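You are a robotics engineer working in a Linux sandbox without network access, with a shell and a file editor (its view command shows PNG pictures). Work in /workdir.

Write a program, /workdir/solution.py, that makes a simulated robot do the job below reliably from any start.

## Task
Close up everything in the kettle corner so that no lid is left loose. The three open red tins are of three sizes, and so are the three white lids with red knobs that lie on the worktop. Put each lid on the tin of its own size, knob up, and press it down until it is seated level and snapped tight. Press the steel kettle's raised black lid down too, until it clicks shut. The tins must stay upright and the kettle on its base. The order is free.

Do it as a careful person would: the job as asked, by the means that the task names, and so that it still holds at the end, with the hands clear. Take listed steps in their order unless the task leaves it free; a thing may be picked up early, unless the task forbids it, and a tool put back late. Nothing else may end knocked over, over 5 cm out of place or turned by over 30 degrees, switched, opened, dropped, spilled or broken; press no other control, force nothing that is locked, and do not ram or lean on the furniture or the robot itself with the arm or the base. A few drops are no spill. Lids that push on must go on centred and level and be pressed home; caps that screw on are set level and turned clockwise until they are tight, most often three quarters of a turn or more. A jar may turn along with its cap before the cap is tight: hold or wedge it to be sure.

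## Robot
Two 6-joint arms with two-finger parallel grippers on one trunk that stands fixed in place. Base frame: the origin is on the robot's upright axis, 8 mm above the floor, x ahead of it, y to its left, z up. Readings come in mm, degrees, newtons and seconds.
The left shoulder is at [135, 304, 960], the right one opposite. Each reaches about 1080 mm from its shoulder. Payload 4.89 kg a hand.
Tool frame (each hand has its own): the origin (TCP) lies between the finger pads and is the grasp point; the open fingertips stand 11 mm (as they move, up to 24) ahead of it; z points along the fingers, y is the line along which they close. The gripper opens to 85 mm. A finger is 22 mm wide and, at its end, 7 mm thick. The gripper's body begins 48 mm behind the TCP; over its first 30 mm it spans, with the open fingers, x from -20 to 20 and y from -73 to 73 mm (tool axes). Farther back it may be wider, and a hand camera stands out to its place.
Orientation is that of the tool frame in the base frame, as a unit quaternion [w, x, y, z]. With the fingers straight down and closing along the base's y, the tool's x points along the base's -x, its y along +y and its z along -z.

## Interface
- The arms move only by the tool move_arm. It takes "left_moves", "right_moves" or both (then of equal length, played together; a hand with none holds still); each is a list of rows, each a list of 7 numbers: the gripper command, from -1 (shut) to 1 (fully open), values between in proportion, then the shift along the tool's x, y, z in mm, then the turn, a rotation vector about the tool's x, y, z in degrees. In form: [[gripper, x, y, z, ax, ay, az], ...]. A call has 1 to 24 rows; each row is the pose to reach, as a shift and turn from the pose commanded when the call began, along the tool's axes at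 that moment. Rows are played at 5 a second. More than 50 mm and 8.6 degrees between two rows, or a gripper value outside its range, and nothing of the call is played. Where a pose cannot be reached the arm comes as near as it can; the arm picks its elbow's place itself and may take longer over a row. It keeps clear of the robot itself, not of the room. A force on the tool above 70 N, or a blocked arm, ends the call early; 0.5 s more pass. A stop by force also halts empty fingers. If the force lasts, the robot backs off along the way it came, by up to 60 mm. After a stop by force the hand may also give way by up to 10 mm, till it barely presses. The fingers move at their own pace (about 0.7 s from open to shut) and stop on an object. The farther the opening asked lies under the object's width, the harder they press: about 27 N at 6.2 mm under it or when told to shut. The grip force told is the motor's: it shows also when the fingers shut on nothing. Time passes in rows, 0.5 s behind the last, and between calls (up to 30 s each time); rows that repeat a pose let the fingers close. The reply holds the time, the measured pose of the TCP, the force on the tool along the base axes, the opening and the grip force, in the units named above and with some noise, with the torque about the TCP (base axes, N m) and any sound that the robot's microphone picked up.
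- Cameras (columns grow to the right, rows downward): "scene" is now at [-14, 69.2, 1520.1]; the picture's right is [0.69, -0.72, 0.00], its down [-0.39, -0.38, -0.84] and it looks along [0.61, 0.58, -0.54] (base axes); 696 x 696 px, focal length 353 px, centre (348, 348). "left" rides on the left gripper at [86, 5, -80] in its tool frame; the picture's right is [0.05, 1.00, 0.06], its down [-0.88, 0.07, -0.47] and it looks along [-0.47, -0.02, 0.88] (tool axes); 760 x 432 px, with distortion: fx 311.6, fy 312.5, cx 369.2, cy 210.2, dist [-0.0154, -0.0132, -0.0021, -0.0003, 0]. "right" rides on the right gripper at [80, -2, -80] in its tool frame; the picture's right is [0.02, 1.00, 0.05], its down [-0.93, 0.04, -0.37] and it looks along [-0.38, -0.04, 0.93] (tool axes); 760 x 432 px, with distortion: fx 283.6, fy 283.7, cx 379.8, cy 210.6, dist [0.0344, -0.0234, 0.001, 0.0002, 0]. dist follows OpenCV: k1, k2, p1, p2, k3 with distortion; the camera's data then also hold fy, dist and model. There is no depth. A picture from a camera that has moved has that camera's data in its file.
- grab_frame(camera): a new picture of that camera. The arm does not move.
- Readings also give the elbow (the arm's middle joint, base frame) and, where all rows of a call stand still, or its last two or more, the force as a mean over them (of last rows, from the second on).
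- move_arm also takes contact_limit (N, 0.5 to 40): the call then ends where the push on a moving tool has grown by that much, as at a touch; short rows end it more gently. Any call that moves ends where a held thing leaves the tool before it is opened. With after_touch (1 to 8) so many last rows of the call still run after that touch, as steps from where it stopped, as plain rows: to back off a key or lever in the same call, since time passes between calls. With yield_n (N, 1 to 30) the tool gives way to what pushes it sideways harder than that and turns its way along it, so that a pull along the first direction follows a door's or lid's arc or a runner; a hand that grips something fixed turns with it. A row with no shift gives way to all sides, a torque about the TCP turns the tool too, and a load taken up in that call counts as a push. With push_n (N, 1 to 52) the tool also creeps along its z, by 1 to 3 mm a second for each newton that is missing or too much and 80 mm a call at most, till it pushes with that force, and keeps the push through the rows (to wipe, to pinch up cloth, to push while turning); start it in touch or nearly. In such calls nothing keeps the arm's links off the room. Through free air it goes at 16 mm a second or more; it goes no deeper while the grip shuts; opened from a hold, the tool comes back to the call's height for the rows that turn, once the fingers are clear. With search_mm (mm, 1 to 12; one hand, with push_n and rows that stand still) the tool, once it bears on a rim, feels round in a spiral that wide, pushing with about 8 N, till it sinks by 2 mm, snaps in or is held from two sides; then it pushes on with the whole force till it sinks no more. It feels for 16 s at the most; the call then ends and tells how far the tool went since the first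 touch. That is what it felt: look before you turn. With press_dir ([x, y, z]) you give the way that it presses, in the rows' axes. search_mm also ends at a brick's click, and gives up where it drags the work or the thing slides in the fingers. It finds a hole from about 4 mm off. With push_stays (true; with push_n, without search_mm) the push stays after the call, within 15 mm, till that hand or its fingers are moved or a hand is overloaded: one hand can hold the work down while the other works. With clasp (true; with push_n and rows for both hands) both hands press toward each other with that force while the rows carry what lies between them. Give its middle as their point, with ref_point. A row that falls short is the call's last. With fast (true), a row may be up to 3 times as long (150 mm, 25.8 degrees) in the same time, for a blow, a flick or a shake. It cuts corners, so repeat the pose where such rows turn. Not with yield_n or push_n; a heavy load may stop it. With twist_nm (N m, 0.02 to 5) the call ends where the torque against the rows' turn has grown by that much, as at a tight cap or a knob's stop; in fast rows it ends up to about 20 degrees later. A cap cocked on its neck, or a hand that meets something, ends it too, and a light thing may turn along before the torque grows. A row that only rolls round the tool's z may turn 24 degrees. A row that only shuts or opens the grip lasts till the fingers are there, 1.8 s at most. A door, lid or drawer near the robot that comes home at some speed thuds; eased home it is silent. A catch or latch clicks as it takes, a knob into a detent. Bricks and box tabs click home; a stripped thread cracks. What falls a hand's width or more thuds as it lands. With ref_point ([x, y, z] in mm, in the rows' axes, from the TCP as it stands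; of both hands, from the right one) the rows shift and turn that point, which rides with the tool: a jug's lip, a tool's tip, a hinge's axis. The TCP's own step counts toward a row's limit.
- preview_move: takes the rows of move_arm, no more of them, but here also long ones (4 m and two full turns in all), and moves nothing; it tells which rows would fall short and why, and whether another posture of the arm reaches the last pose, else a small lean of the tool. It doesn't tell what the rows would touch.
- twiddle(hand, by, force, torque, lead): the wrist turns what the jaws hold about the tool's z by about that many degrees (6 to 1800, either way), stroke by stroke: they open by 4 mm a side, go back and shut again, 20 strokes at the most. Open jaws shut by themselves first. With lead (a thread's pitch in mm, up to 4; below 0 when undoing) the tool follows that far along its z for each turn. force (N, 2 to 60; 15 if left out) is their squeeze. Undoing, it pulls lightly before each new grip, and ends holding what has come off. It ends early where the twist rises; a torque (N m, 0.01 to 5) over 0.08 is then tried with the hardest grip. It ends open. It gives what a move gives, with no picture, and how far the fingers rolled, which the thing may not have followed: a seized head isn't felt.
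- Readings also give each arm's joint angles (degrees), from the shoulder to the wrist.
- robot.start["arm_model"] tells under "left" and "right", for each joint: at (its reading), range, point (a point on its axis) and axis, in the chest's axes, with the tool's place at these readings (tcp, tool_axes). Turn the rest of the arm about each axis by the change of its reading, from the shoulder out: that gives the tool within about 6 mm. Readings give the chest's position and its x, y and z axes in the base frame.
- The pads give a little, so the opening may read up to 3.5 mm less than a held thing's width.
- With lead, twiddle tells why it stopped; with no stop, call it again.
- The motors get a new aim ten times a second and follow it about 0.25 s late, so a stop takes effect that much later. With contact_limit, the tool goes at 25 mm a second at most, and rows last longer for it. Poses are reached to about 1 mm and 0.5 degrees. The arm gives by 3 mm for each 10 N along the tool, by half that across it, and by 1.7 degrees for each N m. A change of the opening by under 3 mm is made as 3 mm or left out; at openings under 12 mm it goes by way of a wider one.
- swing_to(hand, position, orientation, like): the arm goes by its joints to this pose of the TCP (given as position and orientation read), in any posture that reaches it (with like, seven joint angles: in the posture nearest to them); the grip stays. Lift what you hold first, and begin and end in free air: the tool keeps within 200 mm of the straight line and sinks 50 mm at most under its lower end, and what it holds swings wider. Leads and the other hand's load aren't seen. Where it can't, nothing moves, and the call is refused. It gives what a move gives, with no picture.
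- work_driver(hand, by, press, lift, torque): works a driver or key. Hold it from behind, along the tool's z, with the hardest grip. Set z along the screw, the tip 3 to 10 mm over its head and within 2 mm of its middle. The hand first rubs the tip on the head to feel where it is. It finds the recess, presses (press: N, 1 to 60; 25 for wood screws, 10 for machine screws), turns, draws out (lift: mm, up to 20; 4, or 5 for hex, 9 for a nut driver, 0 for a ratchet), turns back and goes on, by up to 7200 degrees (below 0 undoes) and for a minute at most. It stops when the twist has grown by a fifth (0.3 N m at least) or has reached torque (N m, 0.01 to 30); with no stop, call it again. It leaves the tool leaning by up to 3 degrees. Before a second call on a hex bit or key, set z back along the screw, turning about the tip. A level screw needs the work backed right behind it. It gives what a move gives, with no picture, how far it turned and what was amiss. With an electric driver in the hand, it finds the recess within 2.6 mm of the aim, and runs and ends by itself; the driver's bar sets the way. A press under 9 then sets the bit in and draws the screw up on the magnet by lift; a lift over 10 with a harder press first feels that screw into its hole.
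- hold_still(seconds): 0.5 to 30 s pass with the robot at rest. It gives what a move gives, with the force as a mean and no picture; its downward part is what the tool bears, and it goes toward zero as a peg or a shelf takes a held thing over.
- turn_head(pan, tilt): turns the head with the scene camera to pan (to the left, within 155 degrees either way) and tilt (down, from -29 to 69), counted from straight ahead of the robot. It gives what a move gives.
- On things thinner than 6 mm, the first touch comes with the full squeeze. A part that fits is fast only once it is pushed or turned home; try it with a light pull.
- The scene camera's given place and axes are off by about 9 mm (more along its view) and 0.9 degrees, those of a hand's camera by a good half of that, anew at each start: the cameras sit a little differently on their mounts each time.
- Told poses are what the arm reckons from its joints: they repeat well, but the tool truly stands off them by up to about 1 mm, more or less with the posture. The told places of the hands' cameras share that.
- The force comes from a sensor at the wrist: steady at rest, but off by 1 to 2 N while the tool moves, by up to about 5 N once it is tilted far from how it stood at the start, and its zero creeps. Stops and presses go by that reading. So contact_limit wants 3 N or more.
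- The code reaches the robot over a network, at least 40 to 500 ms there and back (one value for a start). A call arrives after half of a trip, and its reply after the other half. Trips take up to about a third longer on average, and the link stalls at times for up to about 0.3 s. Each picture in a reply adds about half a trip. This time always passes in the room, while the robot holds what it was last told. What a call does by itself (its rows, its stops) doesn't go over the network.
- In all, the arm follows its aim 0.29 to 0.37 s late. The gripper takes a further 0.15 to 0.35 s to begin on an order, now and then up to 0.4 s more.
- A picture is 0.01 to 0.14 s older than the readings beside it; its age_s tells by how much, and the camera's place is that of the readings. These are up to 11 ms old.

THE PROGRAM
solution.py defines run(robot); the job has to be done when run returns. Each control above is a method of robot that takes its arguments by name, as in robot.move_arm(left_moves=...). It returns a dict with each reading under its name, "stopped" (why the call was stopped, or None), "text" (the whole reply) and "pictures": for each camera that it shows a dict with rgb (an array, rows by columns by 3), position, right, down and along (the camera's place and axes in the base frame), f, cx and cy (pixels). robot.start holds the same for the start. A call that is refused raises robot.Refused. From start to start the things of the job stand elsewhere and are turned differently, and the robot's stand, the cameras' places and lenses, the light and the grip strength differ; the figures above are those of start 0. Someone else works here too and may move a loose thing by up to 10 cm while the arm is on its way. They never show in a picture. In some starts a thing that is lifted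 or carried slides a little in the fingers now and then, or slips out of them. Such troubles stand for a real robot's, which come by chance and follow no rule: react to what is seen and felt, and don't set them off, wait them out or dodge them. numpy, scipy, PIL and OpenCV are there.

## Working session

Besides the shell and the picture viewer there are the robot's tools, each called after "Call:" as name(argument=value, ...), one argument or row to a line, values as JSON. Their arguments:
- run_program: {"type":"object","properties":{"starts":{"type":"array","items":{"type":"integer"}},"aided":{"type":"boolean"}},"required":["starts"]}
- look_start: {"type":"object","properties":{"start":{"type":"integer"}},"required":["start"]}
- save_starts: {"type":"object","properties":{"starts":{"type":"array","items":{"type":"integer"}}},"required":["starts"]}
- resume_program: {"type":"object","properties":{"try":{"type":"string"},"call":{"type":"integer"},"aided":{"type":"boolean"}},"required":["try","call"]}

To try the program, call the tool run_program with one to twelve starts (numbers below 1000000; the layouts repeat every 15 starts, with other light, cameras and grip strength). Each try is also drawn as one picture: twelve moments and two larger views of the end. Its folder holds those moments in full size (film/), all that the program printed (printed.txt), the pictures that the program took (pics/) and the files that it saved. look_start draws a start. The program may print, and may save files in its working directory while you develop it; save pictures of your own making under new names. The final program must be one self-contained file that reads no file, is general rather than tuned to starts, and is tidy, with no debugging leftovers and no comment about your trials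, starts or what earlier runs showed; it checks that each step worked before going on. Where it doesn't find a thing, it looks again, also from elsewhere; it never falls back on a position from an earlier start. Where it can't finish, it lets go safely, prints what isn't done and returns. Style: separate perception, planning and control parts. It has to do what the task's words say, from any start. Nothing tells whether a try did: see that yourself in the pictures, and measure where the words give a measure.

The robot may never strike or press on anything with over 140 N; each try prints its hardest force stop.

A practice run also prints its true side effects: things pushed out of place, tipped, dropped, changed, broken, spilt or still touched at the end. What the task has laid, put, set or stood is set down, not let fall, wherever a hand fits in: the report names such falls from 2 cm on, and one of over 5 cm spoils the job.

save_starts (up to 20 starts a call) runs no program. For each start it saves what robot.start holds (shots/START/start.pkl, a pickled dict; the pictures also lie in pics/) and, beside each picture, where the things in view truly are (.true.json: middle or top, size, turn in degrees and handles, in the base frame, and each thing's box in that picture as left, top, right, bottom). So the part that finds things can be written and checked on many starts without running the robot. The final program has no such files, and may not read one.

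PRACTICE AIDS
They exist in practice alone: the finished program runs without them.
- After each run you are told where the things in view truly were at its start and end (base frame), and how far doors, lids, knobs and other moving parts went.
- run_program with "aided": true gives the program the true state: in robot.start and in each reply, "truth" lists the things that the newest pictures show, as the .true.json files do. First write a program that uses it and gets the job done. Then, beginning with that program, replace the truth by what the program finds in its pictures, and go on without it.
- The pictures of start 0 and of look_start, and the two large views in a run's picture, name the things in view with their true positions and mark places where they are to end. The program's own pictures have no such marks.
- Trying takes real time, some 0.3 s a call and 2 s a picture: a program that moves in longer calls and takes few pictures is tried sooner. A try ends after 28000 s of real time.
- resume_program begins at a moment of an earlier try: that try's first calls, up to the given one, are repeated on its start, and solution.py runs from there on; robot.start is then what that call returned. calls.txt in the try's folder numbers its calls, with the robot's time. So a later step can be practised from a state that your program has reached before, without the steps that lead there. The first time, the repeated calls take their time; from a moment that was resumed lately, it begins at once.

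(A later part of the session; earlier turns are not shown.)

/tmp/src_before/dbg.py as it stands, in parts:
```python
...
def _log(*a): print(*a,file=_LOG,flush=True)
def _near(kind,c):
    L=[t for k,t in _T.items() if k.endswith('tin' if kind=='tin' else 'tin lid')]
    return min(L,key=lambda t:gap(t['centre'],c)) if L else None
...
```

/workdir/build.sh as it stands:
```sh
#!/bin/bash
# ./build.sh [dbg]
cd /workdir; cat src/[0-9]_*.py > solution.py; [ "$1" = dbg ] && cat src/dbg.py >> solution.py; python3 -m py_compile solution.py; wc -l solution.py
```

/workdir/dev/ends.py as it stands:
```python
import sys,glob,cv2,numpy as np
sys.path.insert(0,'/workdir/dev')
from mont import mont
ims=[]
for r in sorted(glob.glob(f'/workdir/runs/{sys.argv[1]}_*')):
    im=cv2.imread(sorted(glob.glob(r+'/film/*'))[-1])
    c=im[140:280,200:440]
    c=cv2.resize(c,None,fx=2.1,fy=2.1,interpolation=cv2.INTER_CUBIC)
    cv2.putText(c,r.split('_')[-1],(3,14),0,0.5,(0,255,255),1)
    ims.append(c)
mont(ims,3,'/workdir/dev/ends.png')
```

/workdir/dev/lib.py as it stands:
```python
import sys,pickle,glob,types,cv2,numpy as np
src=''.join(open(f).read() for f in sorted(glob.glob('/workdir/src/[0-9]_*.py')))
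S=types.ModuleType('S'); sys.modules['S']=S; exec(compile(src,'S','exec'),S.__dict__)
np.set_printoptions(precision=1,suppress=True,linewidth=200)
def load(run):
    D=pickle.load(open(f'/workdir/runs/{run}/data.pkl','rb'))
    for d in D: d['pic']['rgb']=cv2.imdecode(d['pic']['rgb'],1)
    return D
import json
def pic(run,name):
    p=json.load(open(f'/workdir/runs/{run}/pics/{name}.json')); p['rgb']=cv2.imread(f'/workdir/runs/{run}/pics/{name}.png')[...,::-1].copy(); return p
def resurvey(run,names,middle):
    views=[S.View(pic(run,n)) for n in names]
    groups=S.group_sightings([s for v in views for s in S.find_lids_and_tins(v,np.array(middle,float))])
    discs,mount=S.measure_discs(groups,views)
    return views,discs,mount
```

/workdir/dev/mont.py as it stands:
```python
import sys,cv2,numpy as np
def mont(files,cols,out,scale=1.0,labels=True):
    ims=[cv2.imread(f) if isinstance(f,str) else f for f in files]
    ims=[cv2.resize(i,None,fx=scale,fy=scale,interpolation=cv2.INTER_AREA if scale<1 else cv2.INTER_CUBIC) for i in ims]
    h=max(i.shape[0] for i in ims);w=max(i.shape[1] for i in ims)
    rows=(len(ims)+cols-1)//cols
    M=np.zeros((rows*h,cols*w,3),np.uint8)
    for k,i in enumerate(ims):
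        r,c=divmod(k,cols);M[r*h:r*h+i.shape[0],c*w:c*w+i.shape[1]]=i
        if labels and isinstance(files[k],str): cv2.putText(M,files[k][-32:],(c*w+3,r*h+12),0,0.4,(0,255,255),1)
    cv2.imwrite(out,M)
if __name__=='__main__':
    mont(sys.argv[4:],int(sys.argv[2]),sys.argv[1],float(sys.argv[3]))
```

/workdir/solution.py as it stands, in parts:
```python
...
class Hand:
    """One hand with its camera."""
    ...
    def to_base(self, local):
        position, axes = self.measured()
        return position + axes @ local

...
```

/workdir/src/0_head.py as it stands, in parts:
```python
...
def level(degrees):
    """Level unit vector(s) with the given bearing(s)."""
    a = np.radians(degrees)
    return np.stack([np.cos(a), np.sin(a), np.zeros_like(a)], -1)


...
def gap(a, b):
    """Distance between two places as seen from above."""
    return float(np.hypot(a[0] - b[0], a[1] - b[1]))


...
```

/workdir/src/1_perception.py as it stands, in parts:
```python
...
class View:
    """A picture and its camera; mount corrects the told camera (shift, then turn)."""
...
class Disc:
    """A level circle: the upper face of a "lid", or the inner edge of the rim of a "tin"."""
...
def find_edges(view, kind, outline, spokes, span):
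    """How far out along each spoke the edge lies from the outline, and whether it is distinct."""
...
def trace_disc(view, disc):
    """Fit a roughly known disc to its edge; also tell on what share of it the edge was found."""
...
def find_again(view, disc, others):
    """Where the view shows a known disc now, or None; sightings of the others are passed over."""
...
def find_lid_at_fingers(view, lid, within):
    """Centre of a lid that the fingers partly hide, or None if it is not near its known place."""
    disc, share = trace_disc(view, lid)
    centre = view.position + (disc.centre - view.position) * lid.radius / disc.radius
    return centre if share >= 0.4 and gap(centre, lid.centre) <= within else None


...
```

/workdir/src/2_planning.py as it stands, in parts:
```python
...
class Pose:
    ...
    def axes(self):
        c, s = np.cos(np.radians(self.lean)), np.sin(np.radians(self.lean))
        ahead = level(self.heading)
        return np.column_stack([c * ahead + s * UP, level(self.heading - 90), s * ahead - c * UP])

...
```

View /workdir/dev/m.png

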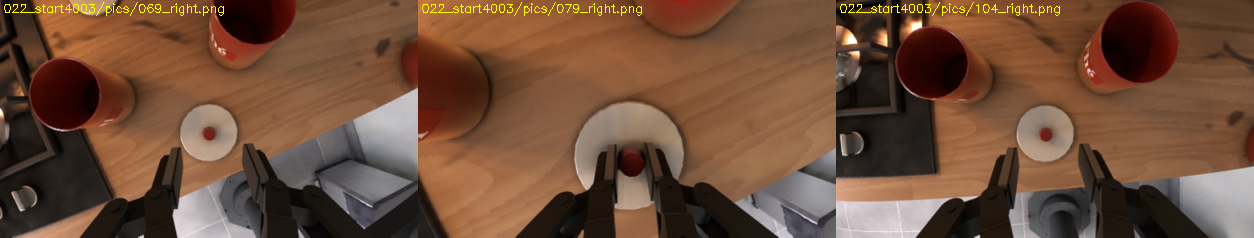

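Call:
run_program(
  starts=[31415,27184,16183,141424,173209,223615,264579,316230,346413,360557,412316,447219],
)

```text
start 31415: the program ran to its end; ended at 201 s after 103 calls; force stops 0; side effects: none; picture: runs/023_start31415/film.png
truly, at the start (base frame, mm): tea tin middle [587.0, -546.0, 956.0], turned 149.0 degrees; salt tin middle [719.0, -337.0, 948.0], turned -56.0 degrees; sugar tin middle [408.0, -673.0, 963.0], turned -45.0 degrees; kettle lid middle [718.0, -658.0, 1184.0], turned to 82.0 degrees (shut 0.0, open 82.0); sugar tin lid middle [452.0, -511.0, 917.0], turned 155.0 degrees
truly, at the end (base frame, mm): tea tin middle [587.0, -546.0, 956.0], turned 149.0 degrees; salt tin middle [718.0, -337.0, 948.0], turned -56.0 degrees; sugar tin middle [408.0, -673.0, 963.0], turned -45.0 degrees; kettle lid middle [716.0, -707.0, 1128.0], turned to -0.0 degrees (shut 0.0, open 82.0); tea tin lid middle [587.0, -546.0, 1023.0], turned 116.0 degrees
truly, parts that move: kettle lid turns from 0 (shut) to 82 (open) degrees: 82 at the start, -0 to 82 on the way, -0 at the end; coffee maker lid turns from 0 (shut) to 95 (open) degrees: -0 at the start, -0 to -0 on the way, -0 at the end; kettle switch turns from 0 (shut) to 14 (open) degrees: 0 at the start, 0 to 0 on the way, 0 at the end; coffee maker switch turns from -18 (shut) to 18 (open) degrees: -18 at the start, -18 to -18 on the way, -18 at the end; top cutlery unit drawer slides from 0 (shut) to 475 (open) mm: 0 at the start, 0 to 0 on the way, 0 at the end; second cutlery unit drawer slides from 0 (shut) to 475 (open) mm: 0 at the start, 0 to 0 on the way, 0 at the end; front right hob knob turns from 0 (shut) to 180 (open) degrees: 0 at the start, 0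 to 0 on the way, 0 at the end; back right hob knob turns from 0 (shut) to 180 (open) degrees: 0 at the start, 0 to 0 on the way, 0 at the end
Closed the kettle.
Closed the tin of about 100 mm.
Closed the tin of about 90 mm.
Closed the tin of about 80 mm.
Everything is closed.

start 27184: the program ran to its end; ended at 268 s after 123 calls; force stops 0; side effects: none; picture: runs/023_start27184/film.png
truly, at the start (base frame, mm): tea tin middle [834.0, 166.0, 958.0], turned -174.0 degrees; salt tin middle [874.0, 361.0, 951.0], turned -36.0 degrees; sugar tin middle [764.0, -204.0, 966.0], turned -86.0 degrees; kettle lid middle [1008.0, 154.0, 1187.0], turned to 82.0 degrees (shut 0.0, open 82.0)
truly, at the end (base frame, mm): tea tin middle [833.0, 166.0, 958.0], turned -174.0 degrees; salt tin middle [875.0, 360.0, 951.0], turned -36.0 degrees; sugar tin middle [764.0, -203.0, 966.0], turned -86.0 degrees; kettle lid middle [1042.0, 118.0, 1131.0], turned to -0.0 degrees (shut 0.0, open 82.0)
truly, parts that move: kettle lid turns from 0 (shut) to 82 (open) degrees: 82 at the start, -0 to 82 on the way, -0 at the end; front right hob knob turns from 0 (shut) to 180 (open) degrees: 0 at the start, 0 to 0 on the way, 0 at the end; coffee maker lid turns from 0 (shut) to 95 (open) degrees: -0 at the start, -0 to -0 on the way, -0 at the end; kettle switch turns from 0 (shut) to 14 (open) degrees: 0 at the start, 0 to 0 on the way, 0 at the end; top cutlery unit drawer slides from 0 (shut) to 475 (open) mm: 0 at the start, 0 to 0 on the way, 0 at the end; coffee maker switch turns from -18 (shut) to 18 (open) degrees: -18 at the start, -18 to -18 on the way, -18 at the end; second cutlery unit drawer slides from 0 (shut) to 475 (open) mm: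 0 at the start, 0 to 0 on the way, 0 at the end; toaster cancel button slides from 0 (shut) to 2 (open) mm: -0 at the start, -0 to -0 on the way, -0 at the end
Closed the kettle.
Closed the tin of about 100 mm.
Closed the tin of about 90 mm.
Closed the tin of about 80 mm.
Everything is closed.

start 16183: the program ran to its end; ended at 226 s after 117 calls; force stops 0; side effects: none; picture: runs/023_start16183/film.png
truly, at the start (base frame, mm): tea tin middle [815.0, -96.0, 968.0], turned 175.0 degrees; salt tin middle [827.0, 128.0, 960.0], turned -101.0 degrees; sugar tin middle [625.0, -410.0, 975.0], turned -11.0 degrees; kettle lid middle [984.0, -141.0, 1196.0], turned to 82.0 degrees (shut 0.0, open 82.0)
truly, at the end (base frame, mm): tea tin middle [814.0, -95.0, 968.0], turned 174.0 degrees; salt tin middle [826.0, 127.0, 960.0], turned -101.0 degrees; sugar tin middle [626.0, -409.0, 975.0], turned -11.0 degrees; kettle lid middle [1010.0, -182.0, 1140.0], turned to -0.0 degrees (shut 0.0, open 82.0); sugar tin lid middle [626.0, -409.0, 1049.0], turned -144.0 degrees
truly, parts that move: kettle lid turns from 0 (shut) to 82 (open) degrees: 82 at the start, -0 to 82 on the way, -0 at the end; coffee maker lid turns from 0 (shut) to 95 (open) degrees: -0 at the start, -0 to -0 on the way, -0 at the end; kettle switch turns from 0 (shut) to 14 (open) degrees: 0 at the start, 0 to 0 on the way, 0 at the end; top cutlery unit drawer slides from 0 (shut) to 475 (open) mm: 0 at the start, 0 to 0 on the way, 0 at the end; coffee maker switch turns from -18 (shut) to 18 (open) degrees: -18 at the start, -18 to -18 on the way, -18 at the end; second cutlery unit drawer slides from 0 (shut) to 475 (open) mm: 0 at the start, 0 to 0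 on the way, 0 at the end; toaster cancel button slides from 0 (shut) to 2 (open) mm: -0 at the start, -0 to -0 on the way, -0 at the end; toaster browning dial turns from 0 (shut) to 250 (open) degrees: 100 at the start, 100 to 100 on the way, 100 at the end
Closed the kettle.
Closed the tin of about 100 mm.
Closed the tin of about 90 mm.
Closed the tin of about 80 mm.
Everything is closed.

start 141424: the program ran to its end; ended at 239 s after 121 calls; force stops 0; side effects: none; picture: runs/023_start141424/film.png
truly, at the start (base frame, mm): tea tin middle [834.0, 166.0, 958.0], turned -174.0 degrees; salt tin middle [874.0, 361.0, 951.0], turned -36.0 degrees; sugar tin middle [763.0, -204.0, 966.0], turned -86.0 degrees; kettle lid middle [1008.0, 153.0, 1187.0], turned to 82.0 degrees (shut 0.0, open 82.0)
truly, at the end (base frame, mm): tea tin middle [833.0, 166.0, 958.0], turned -174.0 degrees; salt tin middle [873.0, 360.0, 951.0], turned -36.0 degrees; sugar tin middle [763.0, -204.0, 966.0], turned -86.0 degrees; kettle lid middle [1042.0, 118.0, 1131.0], turned to -0.0 degrees (shut 0.0, open 82.0)
truly, parts that move: kettle lid turns from 0 (shut) to 82 (open) degrees: 82 at the start, -0 to 82 on the way, -0 at the end; front right hob knob turns from 0 (shut) to 180 (open) degrees: 0 at the start, 0 to 0 on the way, 0 at the end; coffee maker lid turns from 0 (shut) to 95 (open) degrees: -0 at the start, -0 to -0 on the way, -0 at the end; kettle switch turns from 0 (shut) to 14 (open) degrees: 0 at the start, 0 to 0 on the way, 0 at the end; top cutlery unit drawer slides from 0 (shut) to 475 (open) mm: 0 at the start, 0 to 0 on the way, 0 at the end; coffee maker switch turns from -18 (shut) to 18 (open) degrees: -18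 at the start, -18 to -18 on the way, -18 at the end; second cutlery unit drawer slides from 0 (shut) to 475 (open) mm: 0 at the start, 0 to 0 on the way, 0 at the end; toaster browning dial turns from 0 (shut) to 250 (open) degrees: 100 at the start, 100 to 100 on the way, 100 at the end
Closed the kettle.
Closed the tin of about 100 mm.
Closed the tin of about 90 mm.
Closed the tin of about 80 mm.
Everything is closed.

start 173209: the program ran to its end; ended at 261 s after 125 calls; force stops 0; side effects: none; picture: runs/023_start173209/film.png
truly, at the start (base frame, mm): tea tin middle [834.0, 166.0, 958.0], turned -174.0 degrees; salt tin middle [874.0, 361.0, 951.0], turned -36.0 degrees; sugar tin middle [763.0, -204.0, 966.0], turned -86.0 degrees; kettle lid middle [1008.0, 153.0, 1187.0], turned to 82.0 degrees (shut 0.0, open 82.0)
truly, at the end (base frame, mm): tea tin middle [834.0, 166.0, 958.0], turned -175.0 degrees; salt tin middle [874.0, 360.0, 951.0], turned -37.0 degrees; sugar tin middle [764.0, -204.0, 966.0], turned -85.0 degrees; kettle lid middle [1042.0, 118.0, 1131.0], turned to -0.0 degrees (shut 0.0, open 82.0)
truly, parts that move: kettle lid turns from 0 (shut) to 82 (open) degrees: 82 at the start, -0 to 82 on the way, -0 at the end; coffee maker lid turns from 0 (shut) to 95 (open) degrees: -0 at the start, -0 to -0 on the way, -0 at the end; kettle switch turns from 0 (shut) to 14 (open) degrees: 0 at the start, 0 to 0 on the way, 0 at the end; coffee maker switch turns from -18 (shut) to 18 (open) degrees: -18 at the start, -18 to -18 on the way, -18 at the end; top cutlery unit drawer slides from 0 (shut) to 475 (open) mm: 0 at the start, 0 to 0 on the way, 0 at the end; second cutlery unit drawer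 slides from 0 (shut) to 475 (open) mm: 0 at the start, 0 to 0 on the way, 0 at the end; toaster browning dial turns from 0 (shut) to 250 (open) degrees: 100 at the start, 100 to 100 on the way, 100 at the end; toaster lever slides from 0 (shut) to 72 (open) mm: -0 at the start, -0 to -0 on the way, -0 at the end
Closed the kettle.
Closed the tin of about 100 mm.
Closed the tin of about 90 mm.
Closed the tin of about 80 mm.
Everything is closed.

start 223615: the program ran to its end; ended at 294 s after 130 calls; force stops 0; side effects: none; picture: runs/023_start223615/film.png
truly, at the start (base frame, mm): tea tin middle [808.0, -90.0, 958.0], turned 166.0 degrees; salt tin middle [901.0, 126.0, 950.0], turned -95.0 degrees; sugar tin middle [698.0, -419.0, 965.0], turned -76.0 degrees; kettle lid middle [987.0, -103.0, 1186.0], turned to 82.0 degrees (shut 0.0, open 82.0)
truly, at the end (base frame, mm): tea tin middle [807.0, -89.0, 958.0], turned 166.0 degrees; salt tin middle [861.0, 115.0, 950.0], turned -94.0 degrees; sugar tin middle [698.0, -419.0, 965.0], turned -76.0 degrees; kettle lid middle [1012.0, -145.0, 1130.0], turned to -0.0 degrees (shut 0.0, open 82.0)
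truly, parts that move: kettle lid turns from 0 (shut) to 82 (open) degrees: 82 at the start, -0 to 82 on the way, -0 at the end; coffee maker lid turns from 0 (shut) to 95 (open) degrees: -0 at the start, -0 to -0 on the way, -0 at the end; kettle switch turns from 0 (shut) to 14 (open) degrees: 0 at the start, 0 to 0 on the way, 0 at the end; top cutlery unit drawer slides from 0 (shut) to 475 (open) mm: 0 at the start, 0 to 0 on the way, 0 at the end; coffee maker switch turns from -18 (shut) to 18 (open) degrees: -18 at the start, -18 to -18 on the way, -18 at the end; second cutlery unit drawer slides from 0 (shut) to 475 (open) mm: 0 at the start, 0 to 0 on the way, 0 at the end; toaster cancel button slides from 0 (shut) to 2 (open) mm: -0 at the start, -0 to -0 on the way, -0 at the end; toaster browning dial turns from 0 (shut) to 250 (open) degrees: 100 at the start, 100 to 100 on the way, 100 at the end
Closed the kettle.
Closed the tin of about 100 mm.
Closed the tin of about 90 mm.
Closed the tin of about 80 mm.
Everything is closed.

start 264579: the program ran to its end; ended at 266 s after 121 calls; force stops 0; side effects: none; picture: runs/023_start264579/film.png
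truly, at the start (base frame, mm): tea tin middle [804.0, 17.0, 964.0], turned 177.0 degrees; salt tin middle [813.0, 167.0, 956.0], turned 36.0 degrees; sugar tin middle [699.0, -393.0, 971.0], turned -159.0 degrees; kettle lid middle [982.0, -72.0, 1192.0], turned to 82.0 degrees (shut 0.0, open 82.0)
truly, at the end (base frame, mm): tea tin middle [804.0, 17.0, 964.0], turned 177.0 degrees; salt tin middle [814.0, 168.0, 956.0], turned 36.0 degrees; sugar tin middle [699.0, -394.0, 971.0], turned -159.0 degrees; kettle lid middle [1011.0, -111.0, 1136.0], turned to -0.0 degrees (shut 0.0, open 82.0)
truly, parts that move: kettle lid turns from 0 (shut) to 82 (open) degrees: 82 at the start, -0 to 82 on the way, -0 at the end; front right hob knob turns from 0 (shut) to 180 (open) degrees: 0 at the start, 0 to 0 on the way, 0 at the end; kettle switch turns from 0 (shut) to 14 (open) degrees: 0 at the start, 0 to 0 on the way, 0 at the end; coffee maker lid turns from 0 (shut) to 95 (open) degrees: -0 at the start, -0 to -0 on the way, -0 at the end; coffee maker switch turns from -18 (shut) to 18 (open) degrees: -18 at the start, -18 to -18 on the way, -18 at the end; top cutlery unit drawer slides from 0 (shut) to 475 (open) mm: 0 at the start, 0 to 0 on the way, 0 at the end; second cutlery unit drawer slides from 0 (shut) to 475 (open) mm: 0 at the start, 0 to 0 on the way, 0 at the end; toaster browning dial turns from 0 (shut) to 250 (open) degrees: 100 at the start, 100 to 100 on the way, 100 at the end
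Closed the kettle.
Closed the tin of about 100 mm.
Closed the tin of about 90 mm.
Closed the tin of about 80 mm.
Everything is closed.

start 316230: the program ran to its end; ended at 224 s after 105 calls; force stops 0; side effects: none; picture: runs/023_start316230/film.png
truly, at the start (base frame, mm): tea tin middle [538.0, 609.0, 954.0], turned -130.0 degrees; salt tin middle [347.0, 777.0, 947.0], turned 172.0 degrees; sugar tin middle [621.0, 402.0, 962.0], turned 73.0 degrees; kettle lid middle [671.0, 744.0, 1183.0], turned to 82.0 degrees (shut 0.0, open 82.0)
truly, at the end (base frame, mm): tea tin middle [539.0, 609.0, 954.0], turned -130.0 degrees; salt tin middle [347.0, 777.0, 947.0], turned 172.0 degrees; sugar tin middle [620.0, 402.0, 962.0], turned 74.0 degrees; kettle lid middle [719.0, 741.0, 1127.0], turned to -0.0 degrees (shut 0.0, open 82.0); sugar tin lid middle [620.0, 402.0, 1036.0], turned -95.0 degrees
truly, parts that move: kettle lid turns from 0 (shut) to 82 (open) degrees: 82 at the start, -0 to 82 on the way, -0 at the end; coffee maker lid turns from 0 (shut) to 95 (open) degrees: -0 at the start, -0 to -0 on the way, -0 at the end; kettle switch turns from 0 (shut) to 14 (open) degrees: 0 at the start, 0 to 0 on the way, 0 at the end; coffee maker switch turns from -18 (shut) to 18 (open) degrees: -18 at the start, -18 to -18 on the way, -18 at the end; top cutlery unit drawer slides from 0 (shut) to 475 (open) mm: 0 at the start, 0 to 0 on the way, 0 at the end; second cutlery unit drawer slides from 0 (shut) to 475 (open) mm: 0 at the start, 0 to 0 on the way, 0 at the end; front right hob knob turns from 0 (shut) to 180 (open) degrees: 0 at the start, 0 to 0 on the way, 0 at the end; back right hob knob turns from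 0 (shut) to 180 (open) degrees: 0 at the start, 0 to 0 on the way, 0 at the end
Closed the kettle.
Closed the tin of about 100 mm.
Closed the tin of about 90 mm.
Closed the tin of about 80 mm.
Everything is closed.

start 346413: the program ran to its end; ended at 241 s after 121 calls; force stops 0; side effects: none; picture: runs/023_start346413/film.png
truly, at the start (base frame, mm): tea tin middle [607.0, 541.0, 959.0], turned -139.0 degrees; salt tin middle [411.0, 761.0, 951.0], turned -102.0 degrees; sugar tin middle [671.0, 396.0, 966.0], turned 131.0 degrees; kettle lid middle [636.0, 749.0, 1187.0], turned to 82.0 degrees (shut 0.0, open 82.0)
truly, at the end (base frame, mm): tea tin middle [608.0, 541.0, 959.0], turned -139.0 degrees; salt tin middle [411.0, 761.0, 951.0], turned -102.0 degrees; sugar tin middle [672.0, 395.0, 966.0], turned 131.0 degrees; kettle lid middle [685.0, 746.0, 1131.0], turned to -0.0 degrees (shut 0.0, open 82.0); sugar tin lid middle [672.0, 395.0, 1041.0], turned 179.0 degrees
truly, parts that move: kettle lid turns from 0 (shut) to 82 (open) degrees: 82 at the start, -0 to 82 on the way, -0 at the end; coffee maker lid turns from 0 (shut) to 95 (open) degrees: -0 at the start, -0 to -0 on the way, -0 at the end; kettle switch turns from 0 (shut) to 14 (open) degrees: 0 at the start, 0 to 0 on the way, 0 at the end; coffee maker switch turns from -18 (shut) to 18 (open) degrees: -18 at the start, -18 to -18 on the way, -18 at the end; top cutlery unit drawer slides from 0 (shut) to 475 (open) mm: 0 at the start, 0 to 0 on the way, 0 at the end; second cutlery unit drawer slides from 0 (shut) to 475 (open) mm: 0 at the start, 0 to 0 on the way, 0 at the end; toaster browning dial turns from 0 (shut) to 250 (open)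 degrees: 100 at the start, 100 to 100 on the way, 100 at the end; toaster cancel button slides from 0 (shut) to 2 (open) mm: -0 at the start, -0 to -0 on the way, -0 at the end
Closed the kettle.
Closed the tin of about 100 mm.
Closed the tin of about 90 mm.
Closed the tin of about 80 mm.
Everything is closed.

start 360557: the program ran to its end; ended at 252 s after 119 calls; force stops 0; side effects: none; picture: runs/023_start360557/film.png
truly, at the start (base frame, mm): tea tin middle [823.0, -69.0, 953.0], turned 175.0 degrees; salt tin middle [800.0, 173.0, 945.0], turned 87.0 degrees; sugar tin middle [657.0, -371.0, 960.0], turned -23.0 degrees; kettle lid middle [992.0, -112.0, 1181.0], turned to 82.0 degrees (shut 0.0, open 82.0)
truly, at the end (base frame, mm): tea tin middle [822.0, -69.0, 953.0], turned 175.0 degrees; salt tin middle [799.0, 173.0, 945.0], turned 87.0 degrees; sugar tin middle [656.0, -371.0, 960.0], turned -24.0 degrees; kettle lid middle [1019.0, -153.0, 1125.0], turned to -0.0 degrees (shut 0.0, open 82.0); sugar tin lid middle [656.0, -371.0, 1035.0], turned -140.0 degrees
truly, parts that move: kettle lid turns from 0 (shut) to 82 (open) degrees: 82 at the start, -0 to 82 on the way, -0 at the end; coffee maker lid turns from 0 (shut) to 95 (open) degrees: -0 at the start, -0 to -0 on the way, -0 at the end; kettle switch turns from 0 (shut) to 14 (open) degrees: 0 at the start, 0 to 0 on the way, 0 at the end; coffee maker switch turns from -18 (shut) to 18 (open) degrees: -18 at the start, -18 to -18 on the way, -18 at the end; top cutlery unit drawer slides from 0 (shut) to 475 (open) mm: 0 at the start, 0 to 0 on the way, 0 at the end; second cutlery unit drawer slides from 0 (shut) to 475 (open) mm: 0 at the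 start, 0 to 0 on the way, 0 at the end; toaster cancel button slides from 0 (shut) to 2 (open) mm: -0 at the start, -0 to -0 on the way, -0 at the end; front right hob knob turns from 0 (shut) to 180 (open) degrees: 0 at the start, 0 to 0 on the way, 0 at the end
Closed the kettle.
Closed the tin of about 100 mm.
Closed the tin of about 90 mm.
Closed the tin of about 80 mm.
Everything is closed.

start 412316: the program ran to its end; ended at 209 s after 105 calls; force stops 0; side effects: none; picture: runs/023_start412316/film.png
truly, at the start (base frame, mm): tea tin middle [311.0, 689.0, 967.0], turned 52.0 degrees; salt tin middle [437.0, 789.0, 960.0], turned 132.0 degrees; sugar tin middle [640.0, 341.0, 975.0], turned 5.0 degrees; kettle lid middle [682.0, 718.0, 1196.0], turned to 82.0 degrees (shut 0.0, open 82.0)
truly, at the end (base frame, mm): tea tin middle [311.0, 689.0, 967.0], turned 52.0 degrees; salt tin middle [438.0, 788.0, 960.0], turned 132.0 degrees; sugar tin middle [640.0, 341.0, 975.0], turned 5.0 degrees; kettle lid middle [730.0, 713.0, 1140.0], turned to -0.0 degrees (shut 0.0, open 82.0); sugar tin lid middle [640.0, 341.0, 1049.0], turned -94.0 degrees
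truly, parts that move: kettle lid turns from 0 (shut) to 82 (open) degrees: 82 at the start, -0 to 82 on the way, -0 at the end; front right hob knob turns from 0 (shut) to 180 (open) degrees: 0 at the start, 0 to 0 on the way, 0 at the end; kettle switch turns from 0 (shut) to 14 (open) degrees: 0 at the start, 0 to 0 on the way, 0 at the end; coffee maker lid turns from 0 (shut) to 95 (open) degrees: -0 at the start, -0 to -0 on the way, -0 at the end; coffee maker switch turns from -18 (shut) to 18 (open) degrees: -18 at the start, -18 to -18 on the way, -18 at the end; top cutlery unit drawer slides from 0 (shut) to 475 (open) mm: 0 at the start, 0 to 0 on the way, 0 at the end; second cutlery unit drawer slides from 0 (shut) to 475 (open) mm: 0 at the start, 0 to 0 on the way, 0 at the end; back right hob knob turns from 0 (shut) to 180 (open) degrees: 0 at the start, 0 to 0 on the way, 0 at the end
Closed the kettle.
Closed the tin of about 100 mm.
Closed the tin of about 90 mm.
Closed the tin of about 80 mm.
Everything is closed.

start 447219: the program ran to its end; ended at 222 s after 118 calls; force stops 0; side effects: none; picture: runs/023_start447219/film.png
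truly, at the start (base frame, mm): tea tin middle [804.0, 17.0, 964.0], turned 177.0 degrees; salt tin middle [813.0, 167.0, 956.0], turned 36.0 degrees; sugar tin middle [699.0, -394.0, 971.0], turned -159.0 degrees; kettle lid middle [982.0, -72.0, 1192.0], turned to 82.0 degrees (shut 0.0, open 82.0)
truly, at the end (base frame, mm): tea tin middle [803.0, 17.0, 964.0], turned 177.0 degrees; salt tin middle [813.0, 167.0, 956.0], turned 36.0 degrees; sugar tin middle [698.0, -394.0, 971.0], turned -159.0 degrees; kettle lid middle [1011.0, -111.0, 1136.0], turned to -0.0 degrees (shut 0.0, open 82.0)
truly, parts that move: kettle lid turns from 0 (shut) to 82 (open) degrees: 82 at the start, -0 to 82 on the way, -0 at the end; coffee maker lid turns from 0 (shut) to 95 (open) degrees: -0 at the start, -0 to -0 on the way, -0 at the end; kettle switch turns from 0 (shut) to 14 (open) degrees: 0 at the start, 0 to 0 on the way, 0 at the end; coffee maker switch turns from -18 (shut) to 18 (open) degrees: -18 at the start, -18 to -18 on the way, -18 at the end; top cutlery unit drawer slides from 0 (shut) to 475 (open) mm: 0 at the start, 0 to 0 on the way, 0 at the end; second cutlery unit drawer slides from 0 (shut) to 475 (open) mm: 0 at the start, 0 to 0 on the way, 0 at the end; toaster browning dial turns from 0 (shut) to 250 (open) degrees: 100 at the start, 100 to 100 on the way, 100 at the end; toaster lever slides from 0 (shut) to 72 (open) mm: -0 at the start, -0 to -0 on the way, -0 at the end
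Closed the kettle.
Closed the tin of about 100 mm.
Closed the tin of about 90 mm.
Closed the tin of about 80 mm.
Everything is closed.
```

```bash
cd /workdir; python3 dev/ends.py 023; ls runs/023_start346413/pics/*.png | xargs -n1 basename | tr '\n' ' '
```

```text
000_left.png 000_right.png 000_scene.png 005_left.png 008_left.png 010_left.png 013_left.png 015_left.png 018_left.png 021_left.png 038_left.png 042_left.png 048_left.png 052_left.png 055_left.png 071_left.png 073_left.png 077_left.png 088_left.png 092_left.png 095_left.png 101_left.png 106_left.png 109_left.png 118_left.png 122_left.png 125_left.png 131_left.png 136_left.png 139_left.png 148_left.png 
```

View /workdir/dev/ends.png

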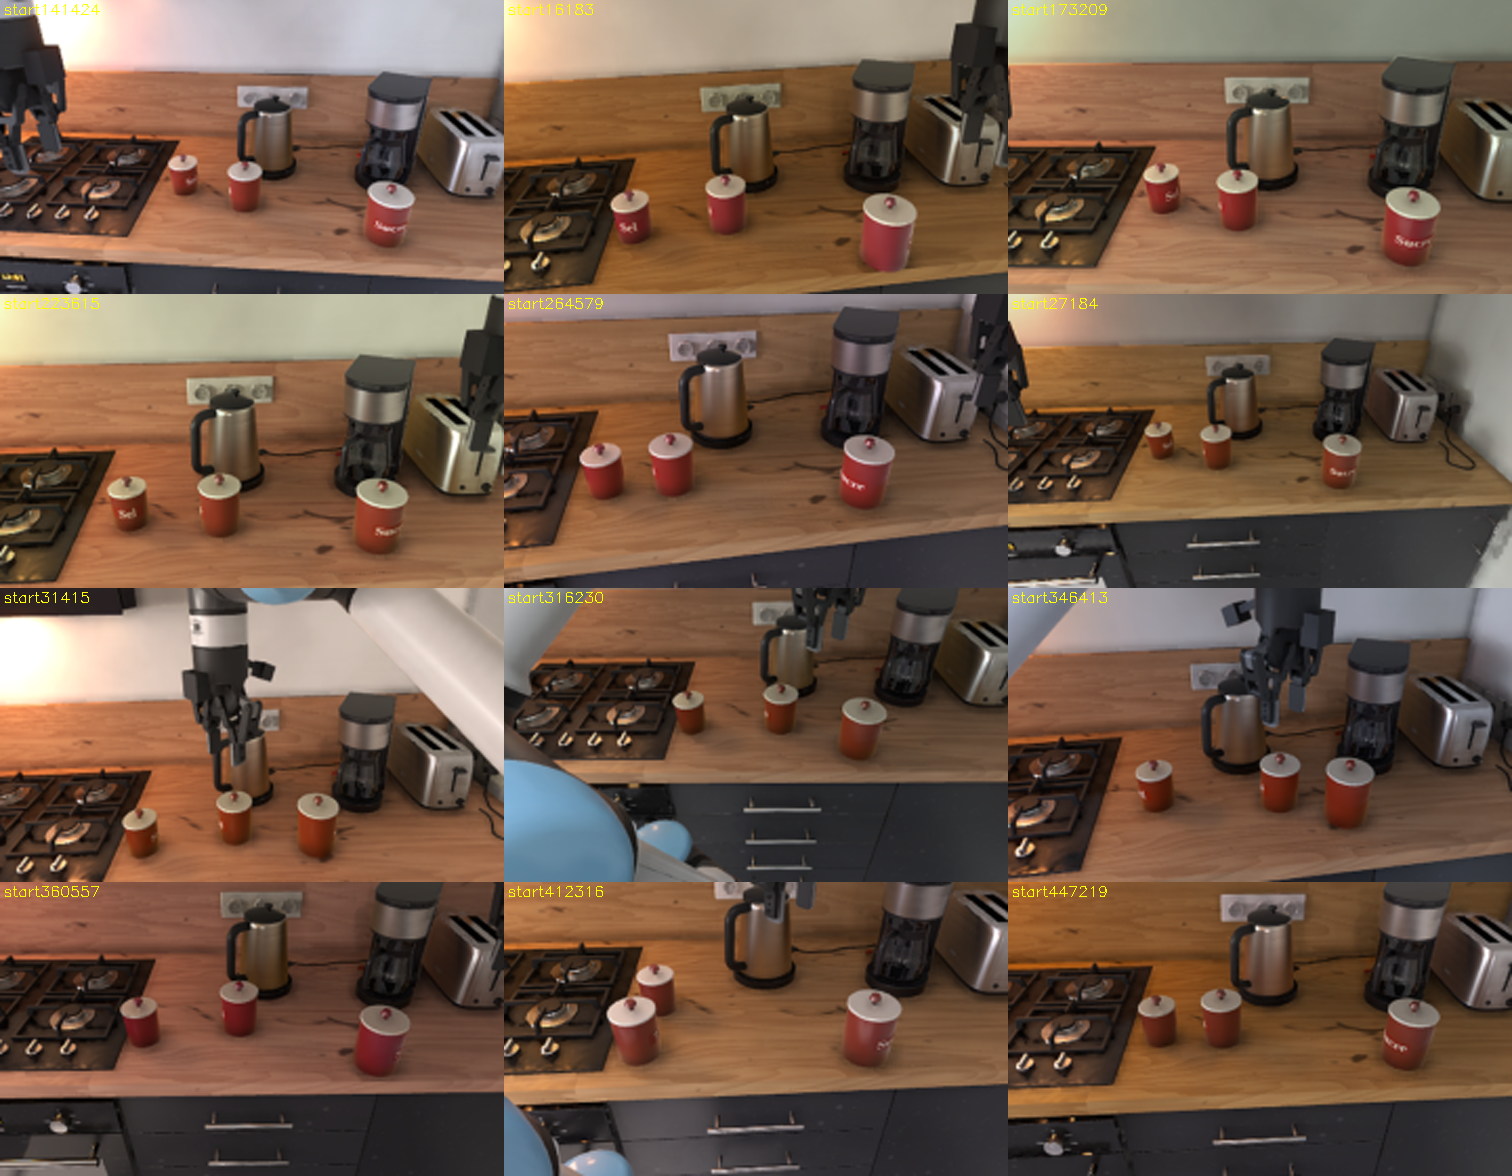

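```bash
cd /workdir && python3 dev/mont.py dev/m.png 3 0.6 runs/023_start346413/pics/{048,052,055,071,073,088}_left.png; python3 - <<'E'
import sys; sys.path.insert(0,'/workdir/dev')
from lib import *
r='023_start346413'
views,discs,mount=resurvey(r,[f'{n:03d}_left' for n in (5,8,10,13,15,18)],[520,600,906])
print(mount,[(d.kind,d.centre,float(round(d.radius,1))) for d in discs])
lid=max((d for d in discs if d.kind=='lid'),key=lambda d:d.radius); tin=max((d for d in discs if d.kind=='tin'),key=lambda d:d.radius)
V=lambda n:S.View(pic(r,f'{n:03d}_left'),mount)
v=V(48); c=S.find_lid_at_fingers(v,lid,7); loc=(c-v.position)@v.axes
for n in (48,52,55,71,73,77):
    v=V(n); e=v.position+v.axes@loc
    c=S.find_lid_at_fingers(v,S.Disc('lid',e,lid.radius),9)
    print(n,'lid',e,c-e,'tin',S.find_again(v,tin,[]))
print(S.find_again(V(88),S.Disc('lid',tin.centre+[0,0,4.5],lid.radius),[]))
E
```

```text
[-3.2 -4.1  2.4 -0.4 -0.7  0.2] [('lid', array([489.9, 881.5, 910.2]), 41.6), ('tin', array([ 610.3,  541.9, 1010.2]), 42.7), ('tin', array([412.8, 762.7, 995.2]), 37.6), ('lid', array([348.1, 603.8, 909.3]), 46.8), ('lid', array([489.6, 483.2, 909.3]), 52.0), ('tin', array([ 674.7,  395.8, 1025.4]), 47.7)]
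48 lid [493.5 484.2 911.2] [-0. -0. -0.] tin None
52 lid [ 547.5  396.6 1075.1] [0.2 0.1 0.4] tin [ 675.9  396.8 1025.4]
55 lid [ 669.2  365.3 1049.4] [0.2 0.1 0.5] tin None
71 lid [ 676.3  397.1 1047.8] [-0.   0.   0.9] tin None
73 lid [ 546.8  397.7 1073.1] [-0.   0.1  0.9] tin [ 675.9  396.9 1025.4]
77 lid [ 670.   366.4 1046.6] [0.  0.2 0.8] tin None
[ 675.1  396.2 1029.9]
```

View /workdir/dev/m.png

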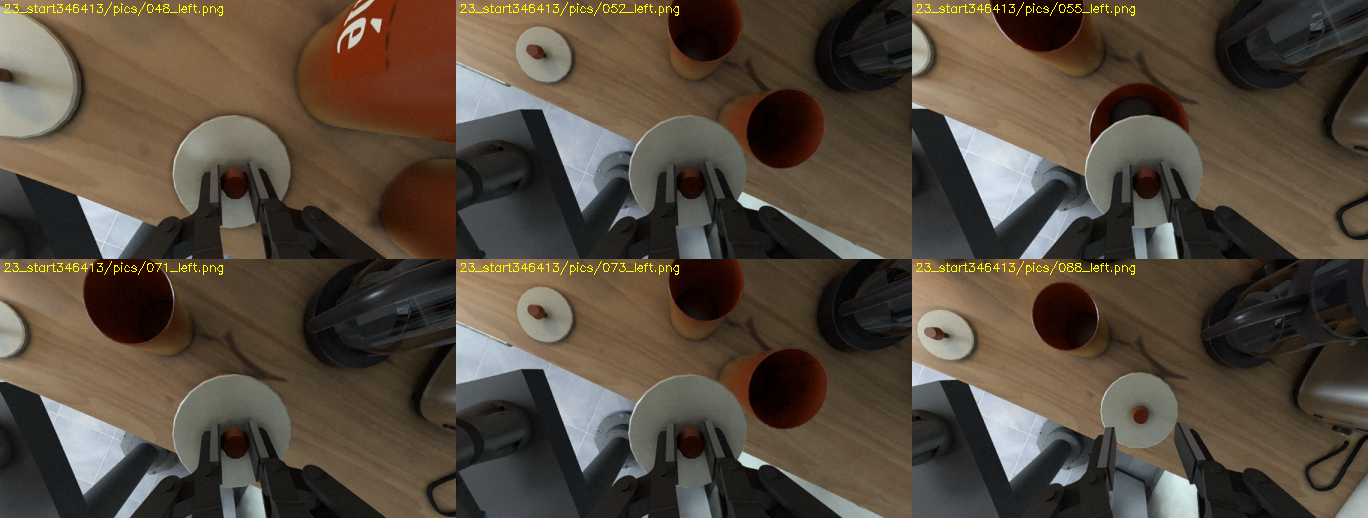

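```bash
cd /workdir && ./build.sh dbg && cat >> solution.py <<'E'
_pu=Hand.press_until
def _p(h,sound,lowest):
    def st():
        if h.lid:
            l=_near('lid',h.to_base(h.held)); t=_T[l['name'][:-4]]; _log('   PRESS lid',l['centre'],l['tilt'],'tin',t['centre'])
    st(); r=_pu(h,sound,lowest); st(); return r
Hand.press_until=_p
E
```

```text
1504 solution.py
```

Call:
run_program(
  starts=[346413],
  aided=true,
)

```text
start 346413: the program ran to its end; ended at 211 s after 104 calls; force stops 0; side effects: none; picture: runs/024_start346413/film.png
truly, at the start (base frame, mm): tea tin middle [607.0, 541.0, 959.0], turned -139.0 degrees; salt tin middle [411.0, 761.0, 951.0], turned -102.0 degrees; sugar tin middle [671.0, 396.0, 966.0], turned 131.0 degrees; kettle lid middle [636.0, 749.0, 1187.0], turned to 82.0 degrees (shut 0.0, open 82.0)
truly, at the end (base frame, mm): tea tin middle [608.0, 541.0, 959.0], turned -139.0 degrees; salt tin middle [411.0, 761.0, 951.0], turned -102.0 degrees; sugar tin middle [673.0, 395.0, 966.0], turned 131.0 degrees; kettle lid middle [685.0, 746.0, 1131.0], turned to -0.0 degrees (shut 0.0, open 82.0); sugar tin lid middle [673.0, 395.0, 1041.0], turned 179.0 degrees
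truly, parts that move: kettle lid turns from 0 (shut) to 82 (open) degrees: 82 at the start, -0 to 82 on the way, -0 at the end; coffee maker lid turns from 0 (shut) to 95 (open) degrees: -0 at the start, -0 to -0 on the way, -0 at the end; kettle switch turns from 0 (shut) to 14 (open) degrees: 0 at the start, 0 to 0 on the way, 0 at the end; coffee maker switch turns from -18 (shut) to 18 (open) degrees: -18 at the start, -18 to -18 on the way, -18 at the end; top cutlery unit drawer slides from 0 (shut) to 475 (open) mm: 0 at the start, 0 to 0 on the way, 0 at the end; second cutlery unit drawer slides from 0 (shut) to 475 (open) mm: 0 at the start, 0 to 0 on the way, 0 at the end; toaster browning dial turns from 0 (shut) to 250 (open) degrees: 100 at the start, 100 to 100 on the way, 100 at the end; toaster cancel button slides from 0 (shut) to 2 (open) mm: -0 at the start, -0 to -0 on the way, -0 at the end
Closed the kettle.
Closed the tin of about 100 mm.
Closed the tin of about 90 mm.
Closed the tin of about 80 mm.
Everything is closed.
```

```bash
cd /workdir && ./build.sh && grep -n -m1 -A32 "> grip_knob" runs/024_start346413/log.txt | cut -c1-170; grep "= survey" runs/024_start346413/log.txt; grep PRESS runs/024_start346413/log.txt
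```

```text
1441 solution.py
31:> grip_knob
32-  #32 t77.6 l n2  [488.5, 481.2, 960.8] F [0.4, 0.0, 1.0] op 48.5  
33-  #33 t80.5 l n15 {'contact_limit': 4.0} [488.3, 481.0, 937.4] F [0.5, -0.3, 1.4] op 48.5 STOP  row 11 (left hand): the force on the tool changed by as much as was ask
34-  #34 t81.7 l n2  [489.1, 480.1, 940.1] F [0.2, -0.4, 0.2] op 48.5  
35-  #35 t83.3 l n1  [489.0, 480.1, 940.2] F [0.3, -0.5, 0.5] op 23.3  
36-= check_held_lid #36 pic9 cpu0.0 held [-5.4  0.  30.6] [-4.5  2.2 29.1] l51.9e[ 0.8  2.3 -1. ]
37-  #37 t85.1 l n3  [489.0, 480.3, 966.2] F [0.3, -0.4, -0.4] op 23.3  
38-> seat_lid
39-> find_seat
40-  #38 t88.6 l n13  [543.6, 390.2, 1103.4] F [-0.1, -0.1, 0.3] op 23.3  
41-= check_held_lid #39 pic10 cpu0.0 held [-4.5  2.2 29.1] [-3.8  2.8 28.9] l51.9e[2.6 1.3 0.8]
42-= refresh #39 pic10 cpu0.1 l46.7e[ 2.1  2.  -1.4] t47.7e[ 4.7  0.9 -0.7] t42.7e[ 3.7  2.9 -0.7]
43-  #40 t91.4 l n8  [665.9, 360.4, 1103.4] F [-0.3, -0.5, 0.4] op 23.3  
44-  #41 t93.4 l n6 {'contact_limit': 6.0} [666.4, 360.1, 1077.3] F [0.5, -0.3, 0.9] op 23.3  
45-= check_held_lid #42 pic11 cpu0.0 held [-4.5  2.2 29.1] [-4.   2.5 28.9] l51.9e[2.4 1.2 0.7]
46-= rim [1.7 2.5 2.8] t47.7e[ 4.7  0.9 -0.7]
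47-  #43 t95.1 l n3  [672.6, 392.3, 1078.2] F [0.5, -0.6, 0.1] op 23.3  
48-  #44 t97.3 l n10 {'contact_limit': 4.0} [672.2, 392.7, 1062.1] F [0.6, -0.4, 1.4] op 23.3 STOP  row 8 (left hand): the force on the tool changed by as much as was ask
49-   PRESS lid [673.0, 395.0, 1042.0] 0 tin [672.0, 395.0, 966.0]
50-  #45 t99.4 l n6 {'push_n': 6.0} [672.3, 392.6, 1062.0] F [0.0, 0.1, 6.8] op 23.3  
51-  #46 t101.4 l n6 {'push_n': 12.0} [672.3, 392.4, 1061.9] F [-0.2, 0.8, 11.3] op 23.3  
52-  #47 t103.4 l n6 {'push_n': 18.0} [672.2, 392.7, 1060.9] F [-0.8, 0.7, 16.8] op 23.3  {'heard': 'snap'}
53-  #48 t105.5 l n6 {'push_n': 1.5} [672.2, 392.8, 1061.0] F [0.6, -0.4, 0.7] op 23.3  
54-   PRESS lid [673.0, 395.0, 1041.0] 0 tin [673.0, 395.0, 967.0]
55-> let_go
56-  #49 t107.1 l n1  [672.0, 392.9, 1059.7] F [0.3, -0.2, 0.7] op 48.5  
57-  #50 t108.7 l n4  [672.5, 392.6, 1130.5] F [0.4, -0.2, 0.0] op 48.5  
58-= refresh #51 pic12 cpu0.1 l46.7e[ 1.7  1.8 -1.4] l51.9e[ 2.7  1.1 -1.7] t42.7e[ 2.9  2.4 -0.7]
59-> pick_lid
60-= choose #51 pic12 cpu0.5 left heading 153 lean 24
61-  #52 t113.5 l n14  [354.4, 603.5, 1108.9] F [-1.1, 0.1, -0.3] op 48.5  
62-  #53 t116.2 l n9 {'contact_limit': 6.0} [353.9, 603.0, 1067.4] F [-1.2, 0.3, 0.0] op 48.5  
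63-= refresh #54 pic13 cpu0.1 l46.7e[ 0.5  3.5 -1.4] t37.6e[ 0.9  5.4 -0.8]
= survey #14 pic5 cpu4.7 left mount [-3.7 -3.8  2.7 -0.3 -0.7  0.2] top 905.0 l46.7e[ 0.8  0.8 -1.4] l51.9e[ 1.3  0.2 -1. ] t47.7e[ 3.4 -0.  -0.7] l41.7e[ 1.5  2.4 -0.5] t42.7e[ 2.9  0.9 -0.7] t37.6e[ 1.5  1.5 -0.8] K[693.5 747.1 905. ] 179 0.98
   PRESS lid [673.0, 395.0, 1042.0] 0 tin [672.0, 395.0, 966.0]
   PRESS lid [673.0, 395.0, 1041.0] 0 tin [673.0, 395.0, 967.0]
   PRESS lid [608.0, 541.0, 1027.0] 0 tin [607.0, 541.0, 959.0]
   PRESS lid [608.0, 541.0, 1026.0] 0 tin [608.0, 541.0, 959.0]
   PRESS lid [411.0, 761.0, 1012.0] 0 tin [411.0, 761.0, 951.0]
   PRESS lid [411.0, 761.0, 1011.0] 0 tin [411.0, 761.0, 951.0]
```

```bash
cd /workdir && cat > dev/centring.py <<'E'
import sys; sys.path.insert(0,'/workdir/dev')
from lib import *
import os
def arc_fit(view,tin,side,half=65):
    spokes=S.level(side+np.arange(-half,half+1,3.0)); c=tin.centre.copy()
    for span in (4,2):
        edge,ok=S.find_edges(view,'tin',c+tin.radius*spokes,spokes,span)
        fit=np.zeros(2)
        for width in (6,3,1.5,1.0):
            w=ok*np.clip(1-((edge-spokes[:,:2]@fit)/width)**2,0,1)
            fit=np.linalg.lstsq(spokes[:,:2]*w[:,None],edge*w,rcond=None)[0]
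        c[:2]+=fit
    return c,np.mean(w>0.5)
if not os.path.exists('/workdir/dev/hovers.pkl'):
    H=[]
    for r in sorted(os.listdir('/workdir/runs')):
        if r[:3] not in('009','010','011','017','024','019','020','018') or not os.path.exists(f'/workdir/runs/{r}/data.pkl'): continue
        D=load(r)
        for i,d in enumerate(D):
            if 'rim' in d and D[i-1]['who']=='find_seat':
                g=next(x for x in D[i::-1] if x['who']=='grip_knob')
                H.append((r,g,D[i-1],d))
    pickle.dump(H,open('/workdir/dev/hovers.pkl','wb'))
H=pickle.load(open('/workdir/dev/hovers.pkl','rb'))
R=[]
for r,g,p,d in H:
    c,rad,side=d['rim']; T=d['truth']
    t=min((t for k,t in T.items() if k.endswith('tin')),key=lambda t:abs(t['size'][0]/2-rad-3))
    if S.gap(t['centre'],c)>8: continue
    l=T[t['name']+' lid']; pos,ax=d['tool']
    vg=S.View(g['pic'],g['mount']); cg=S.find_lid_at_fingers(vg,S.Disc('lid',g['tool'][0]+g['tool'][1]@g['held'],g['radius']),9)
    le=pos+ax@((cg-g['tool'][0])@g['tool'][1])
    if l['tilt']>2 or S.gap(le,l['centre'])>8: continue
    el=(le-l['centre'])[:2]
    v=S.View(d['pic'],d['mount']); tin=S.Disc('tin',c,rad)
    cb,sh=arc_fit(v,tin,side)
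    vp=S.View(p['pic'],p['mount']); tr,_=S.trace_disc(vp,tin)
    cr,sh2=arc_fit(v,S.Disc('tin',c,tr.radius),side)
    cn,sh3=arc_fit(v,S.Disc('tin',c,d['radius']-4.2),side)
    rot=np.array([S.level(side)[:2],S.level(side+90)[:2]])
    R.append((r,[rot@((x-t['centre'])[:2]-el) for x in (c,cb,(c+cb)/2,cr,cn)],sh,rad-t['size'][0]/2))
E=np.array([x[1] for x in R]); np.set_printoptions(precision=2)
print(len(R))
for i,n in enumerate(['side','arc','mean','arc r side','arc r nominal']):
    e=E[:,i]; print(n,'mean',e.mean(0),'sd',e.std(0),'pct',np.percentile(np.linalg.norm(e,axis=1),[50,90,97,100]))
for x in sorted(R,key=lambda x:-np.linalg.norm(x[1][0]))[:6]: print(x[0],x[1][0],x[1][1],round(x[2],2),round(x[3],1))
print()
for x in sorted(R,key=lambda x:-np.linalg.norm(x[1][1]))[:6]: print(x[0],x[1][0],x[1][1],round(x[2],2),round(x[3],1))
E
python3 dev/centring.py
```

```text
95
side mean [-0.29 -0.17] sd [0.67 0.53] pct [0.69 1.44 1.76 2.35]
arc mean [ 1.11 -0.03] sd [0.85 0.63] pct [1.19 2.44 2.96 3.27]
mean mean [ 0.41 -0.1 ] sd [0.7  0.48] pct [0.69 1.59 1.76 2.05]
arc r side mean [0.2  0.02] sd [0.79 0.63] pct [0.69 1.74 2.18 2.83]
arc r nominal mean [ 0.53 -0.01] sd [0.82 0.63] pct [0.8  1.74 2.46 3.38]
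024_start346413 [ 0.12 -2.35] [ 1.31 -0.75] 0.93 -2.3
017_start115 [-2.16 -0.1 ] [-1.   -0.19] 0.75 -2.6
019_start1 [-1.86  0.62] [-0.04  0.43] 0.77 -3.4
011_start111 [-1.49 -0.86] [ 0.57 -1.08] 0.95 -3.4
011_start112 [-0.39 -1.65] [ 0.2  -0.82] 0.91 -3.2
011_start110 [-1.57 -0.25] [-0.44 -0.11] 0.68 -2.5

011_start107 [ 0.95 -0.91] [3.14 0.9 ] 0.68 -3.1
017_start114 [ 0.4  -0.43] [3.02 0.14] 0.61 -3.2
017_start116 [ 0.48 -0.16] [ 1.96 -2.26] 0.61 -2.2
017_start113 [ 0.82 -0.53] [ 2.88 -0.68] 0.91 -3.8
020_start11 [ 0.93 -0.68] [ 2.34 -1.8 ] 0.7 -2.2
017_start119 [ 0.38 -0.13] [2.68 0.92] 0.52 -2.7
```

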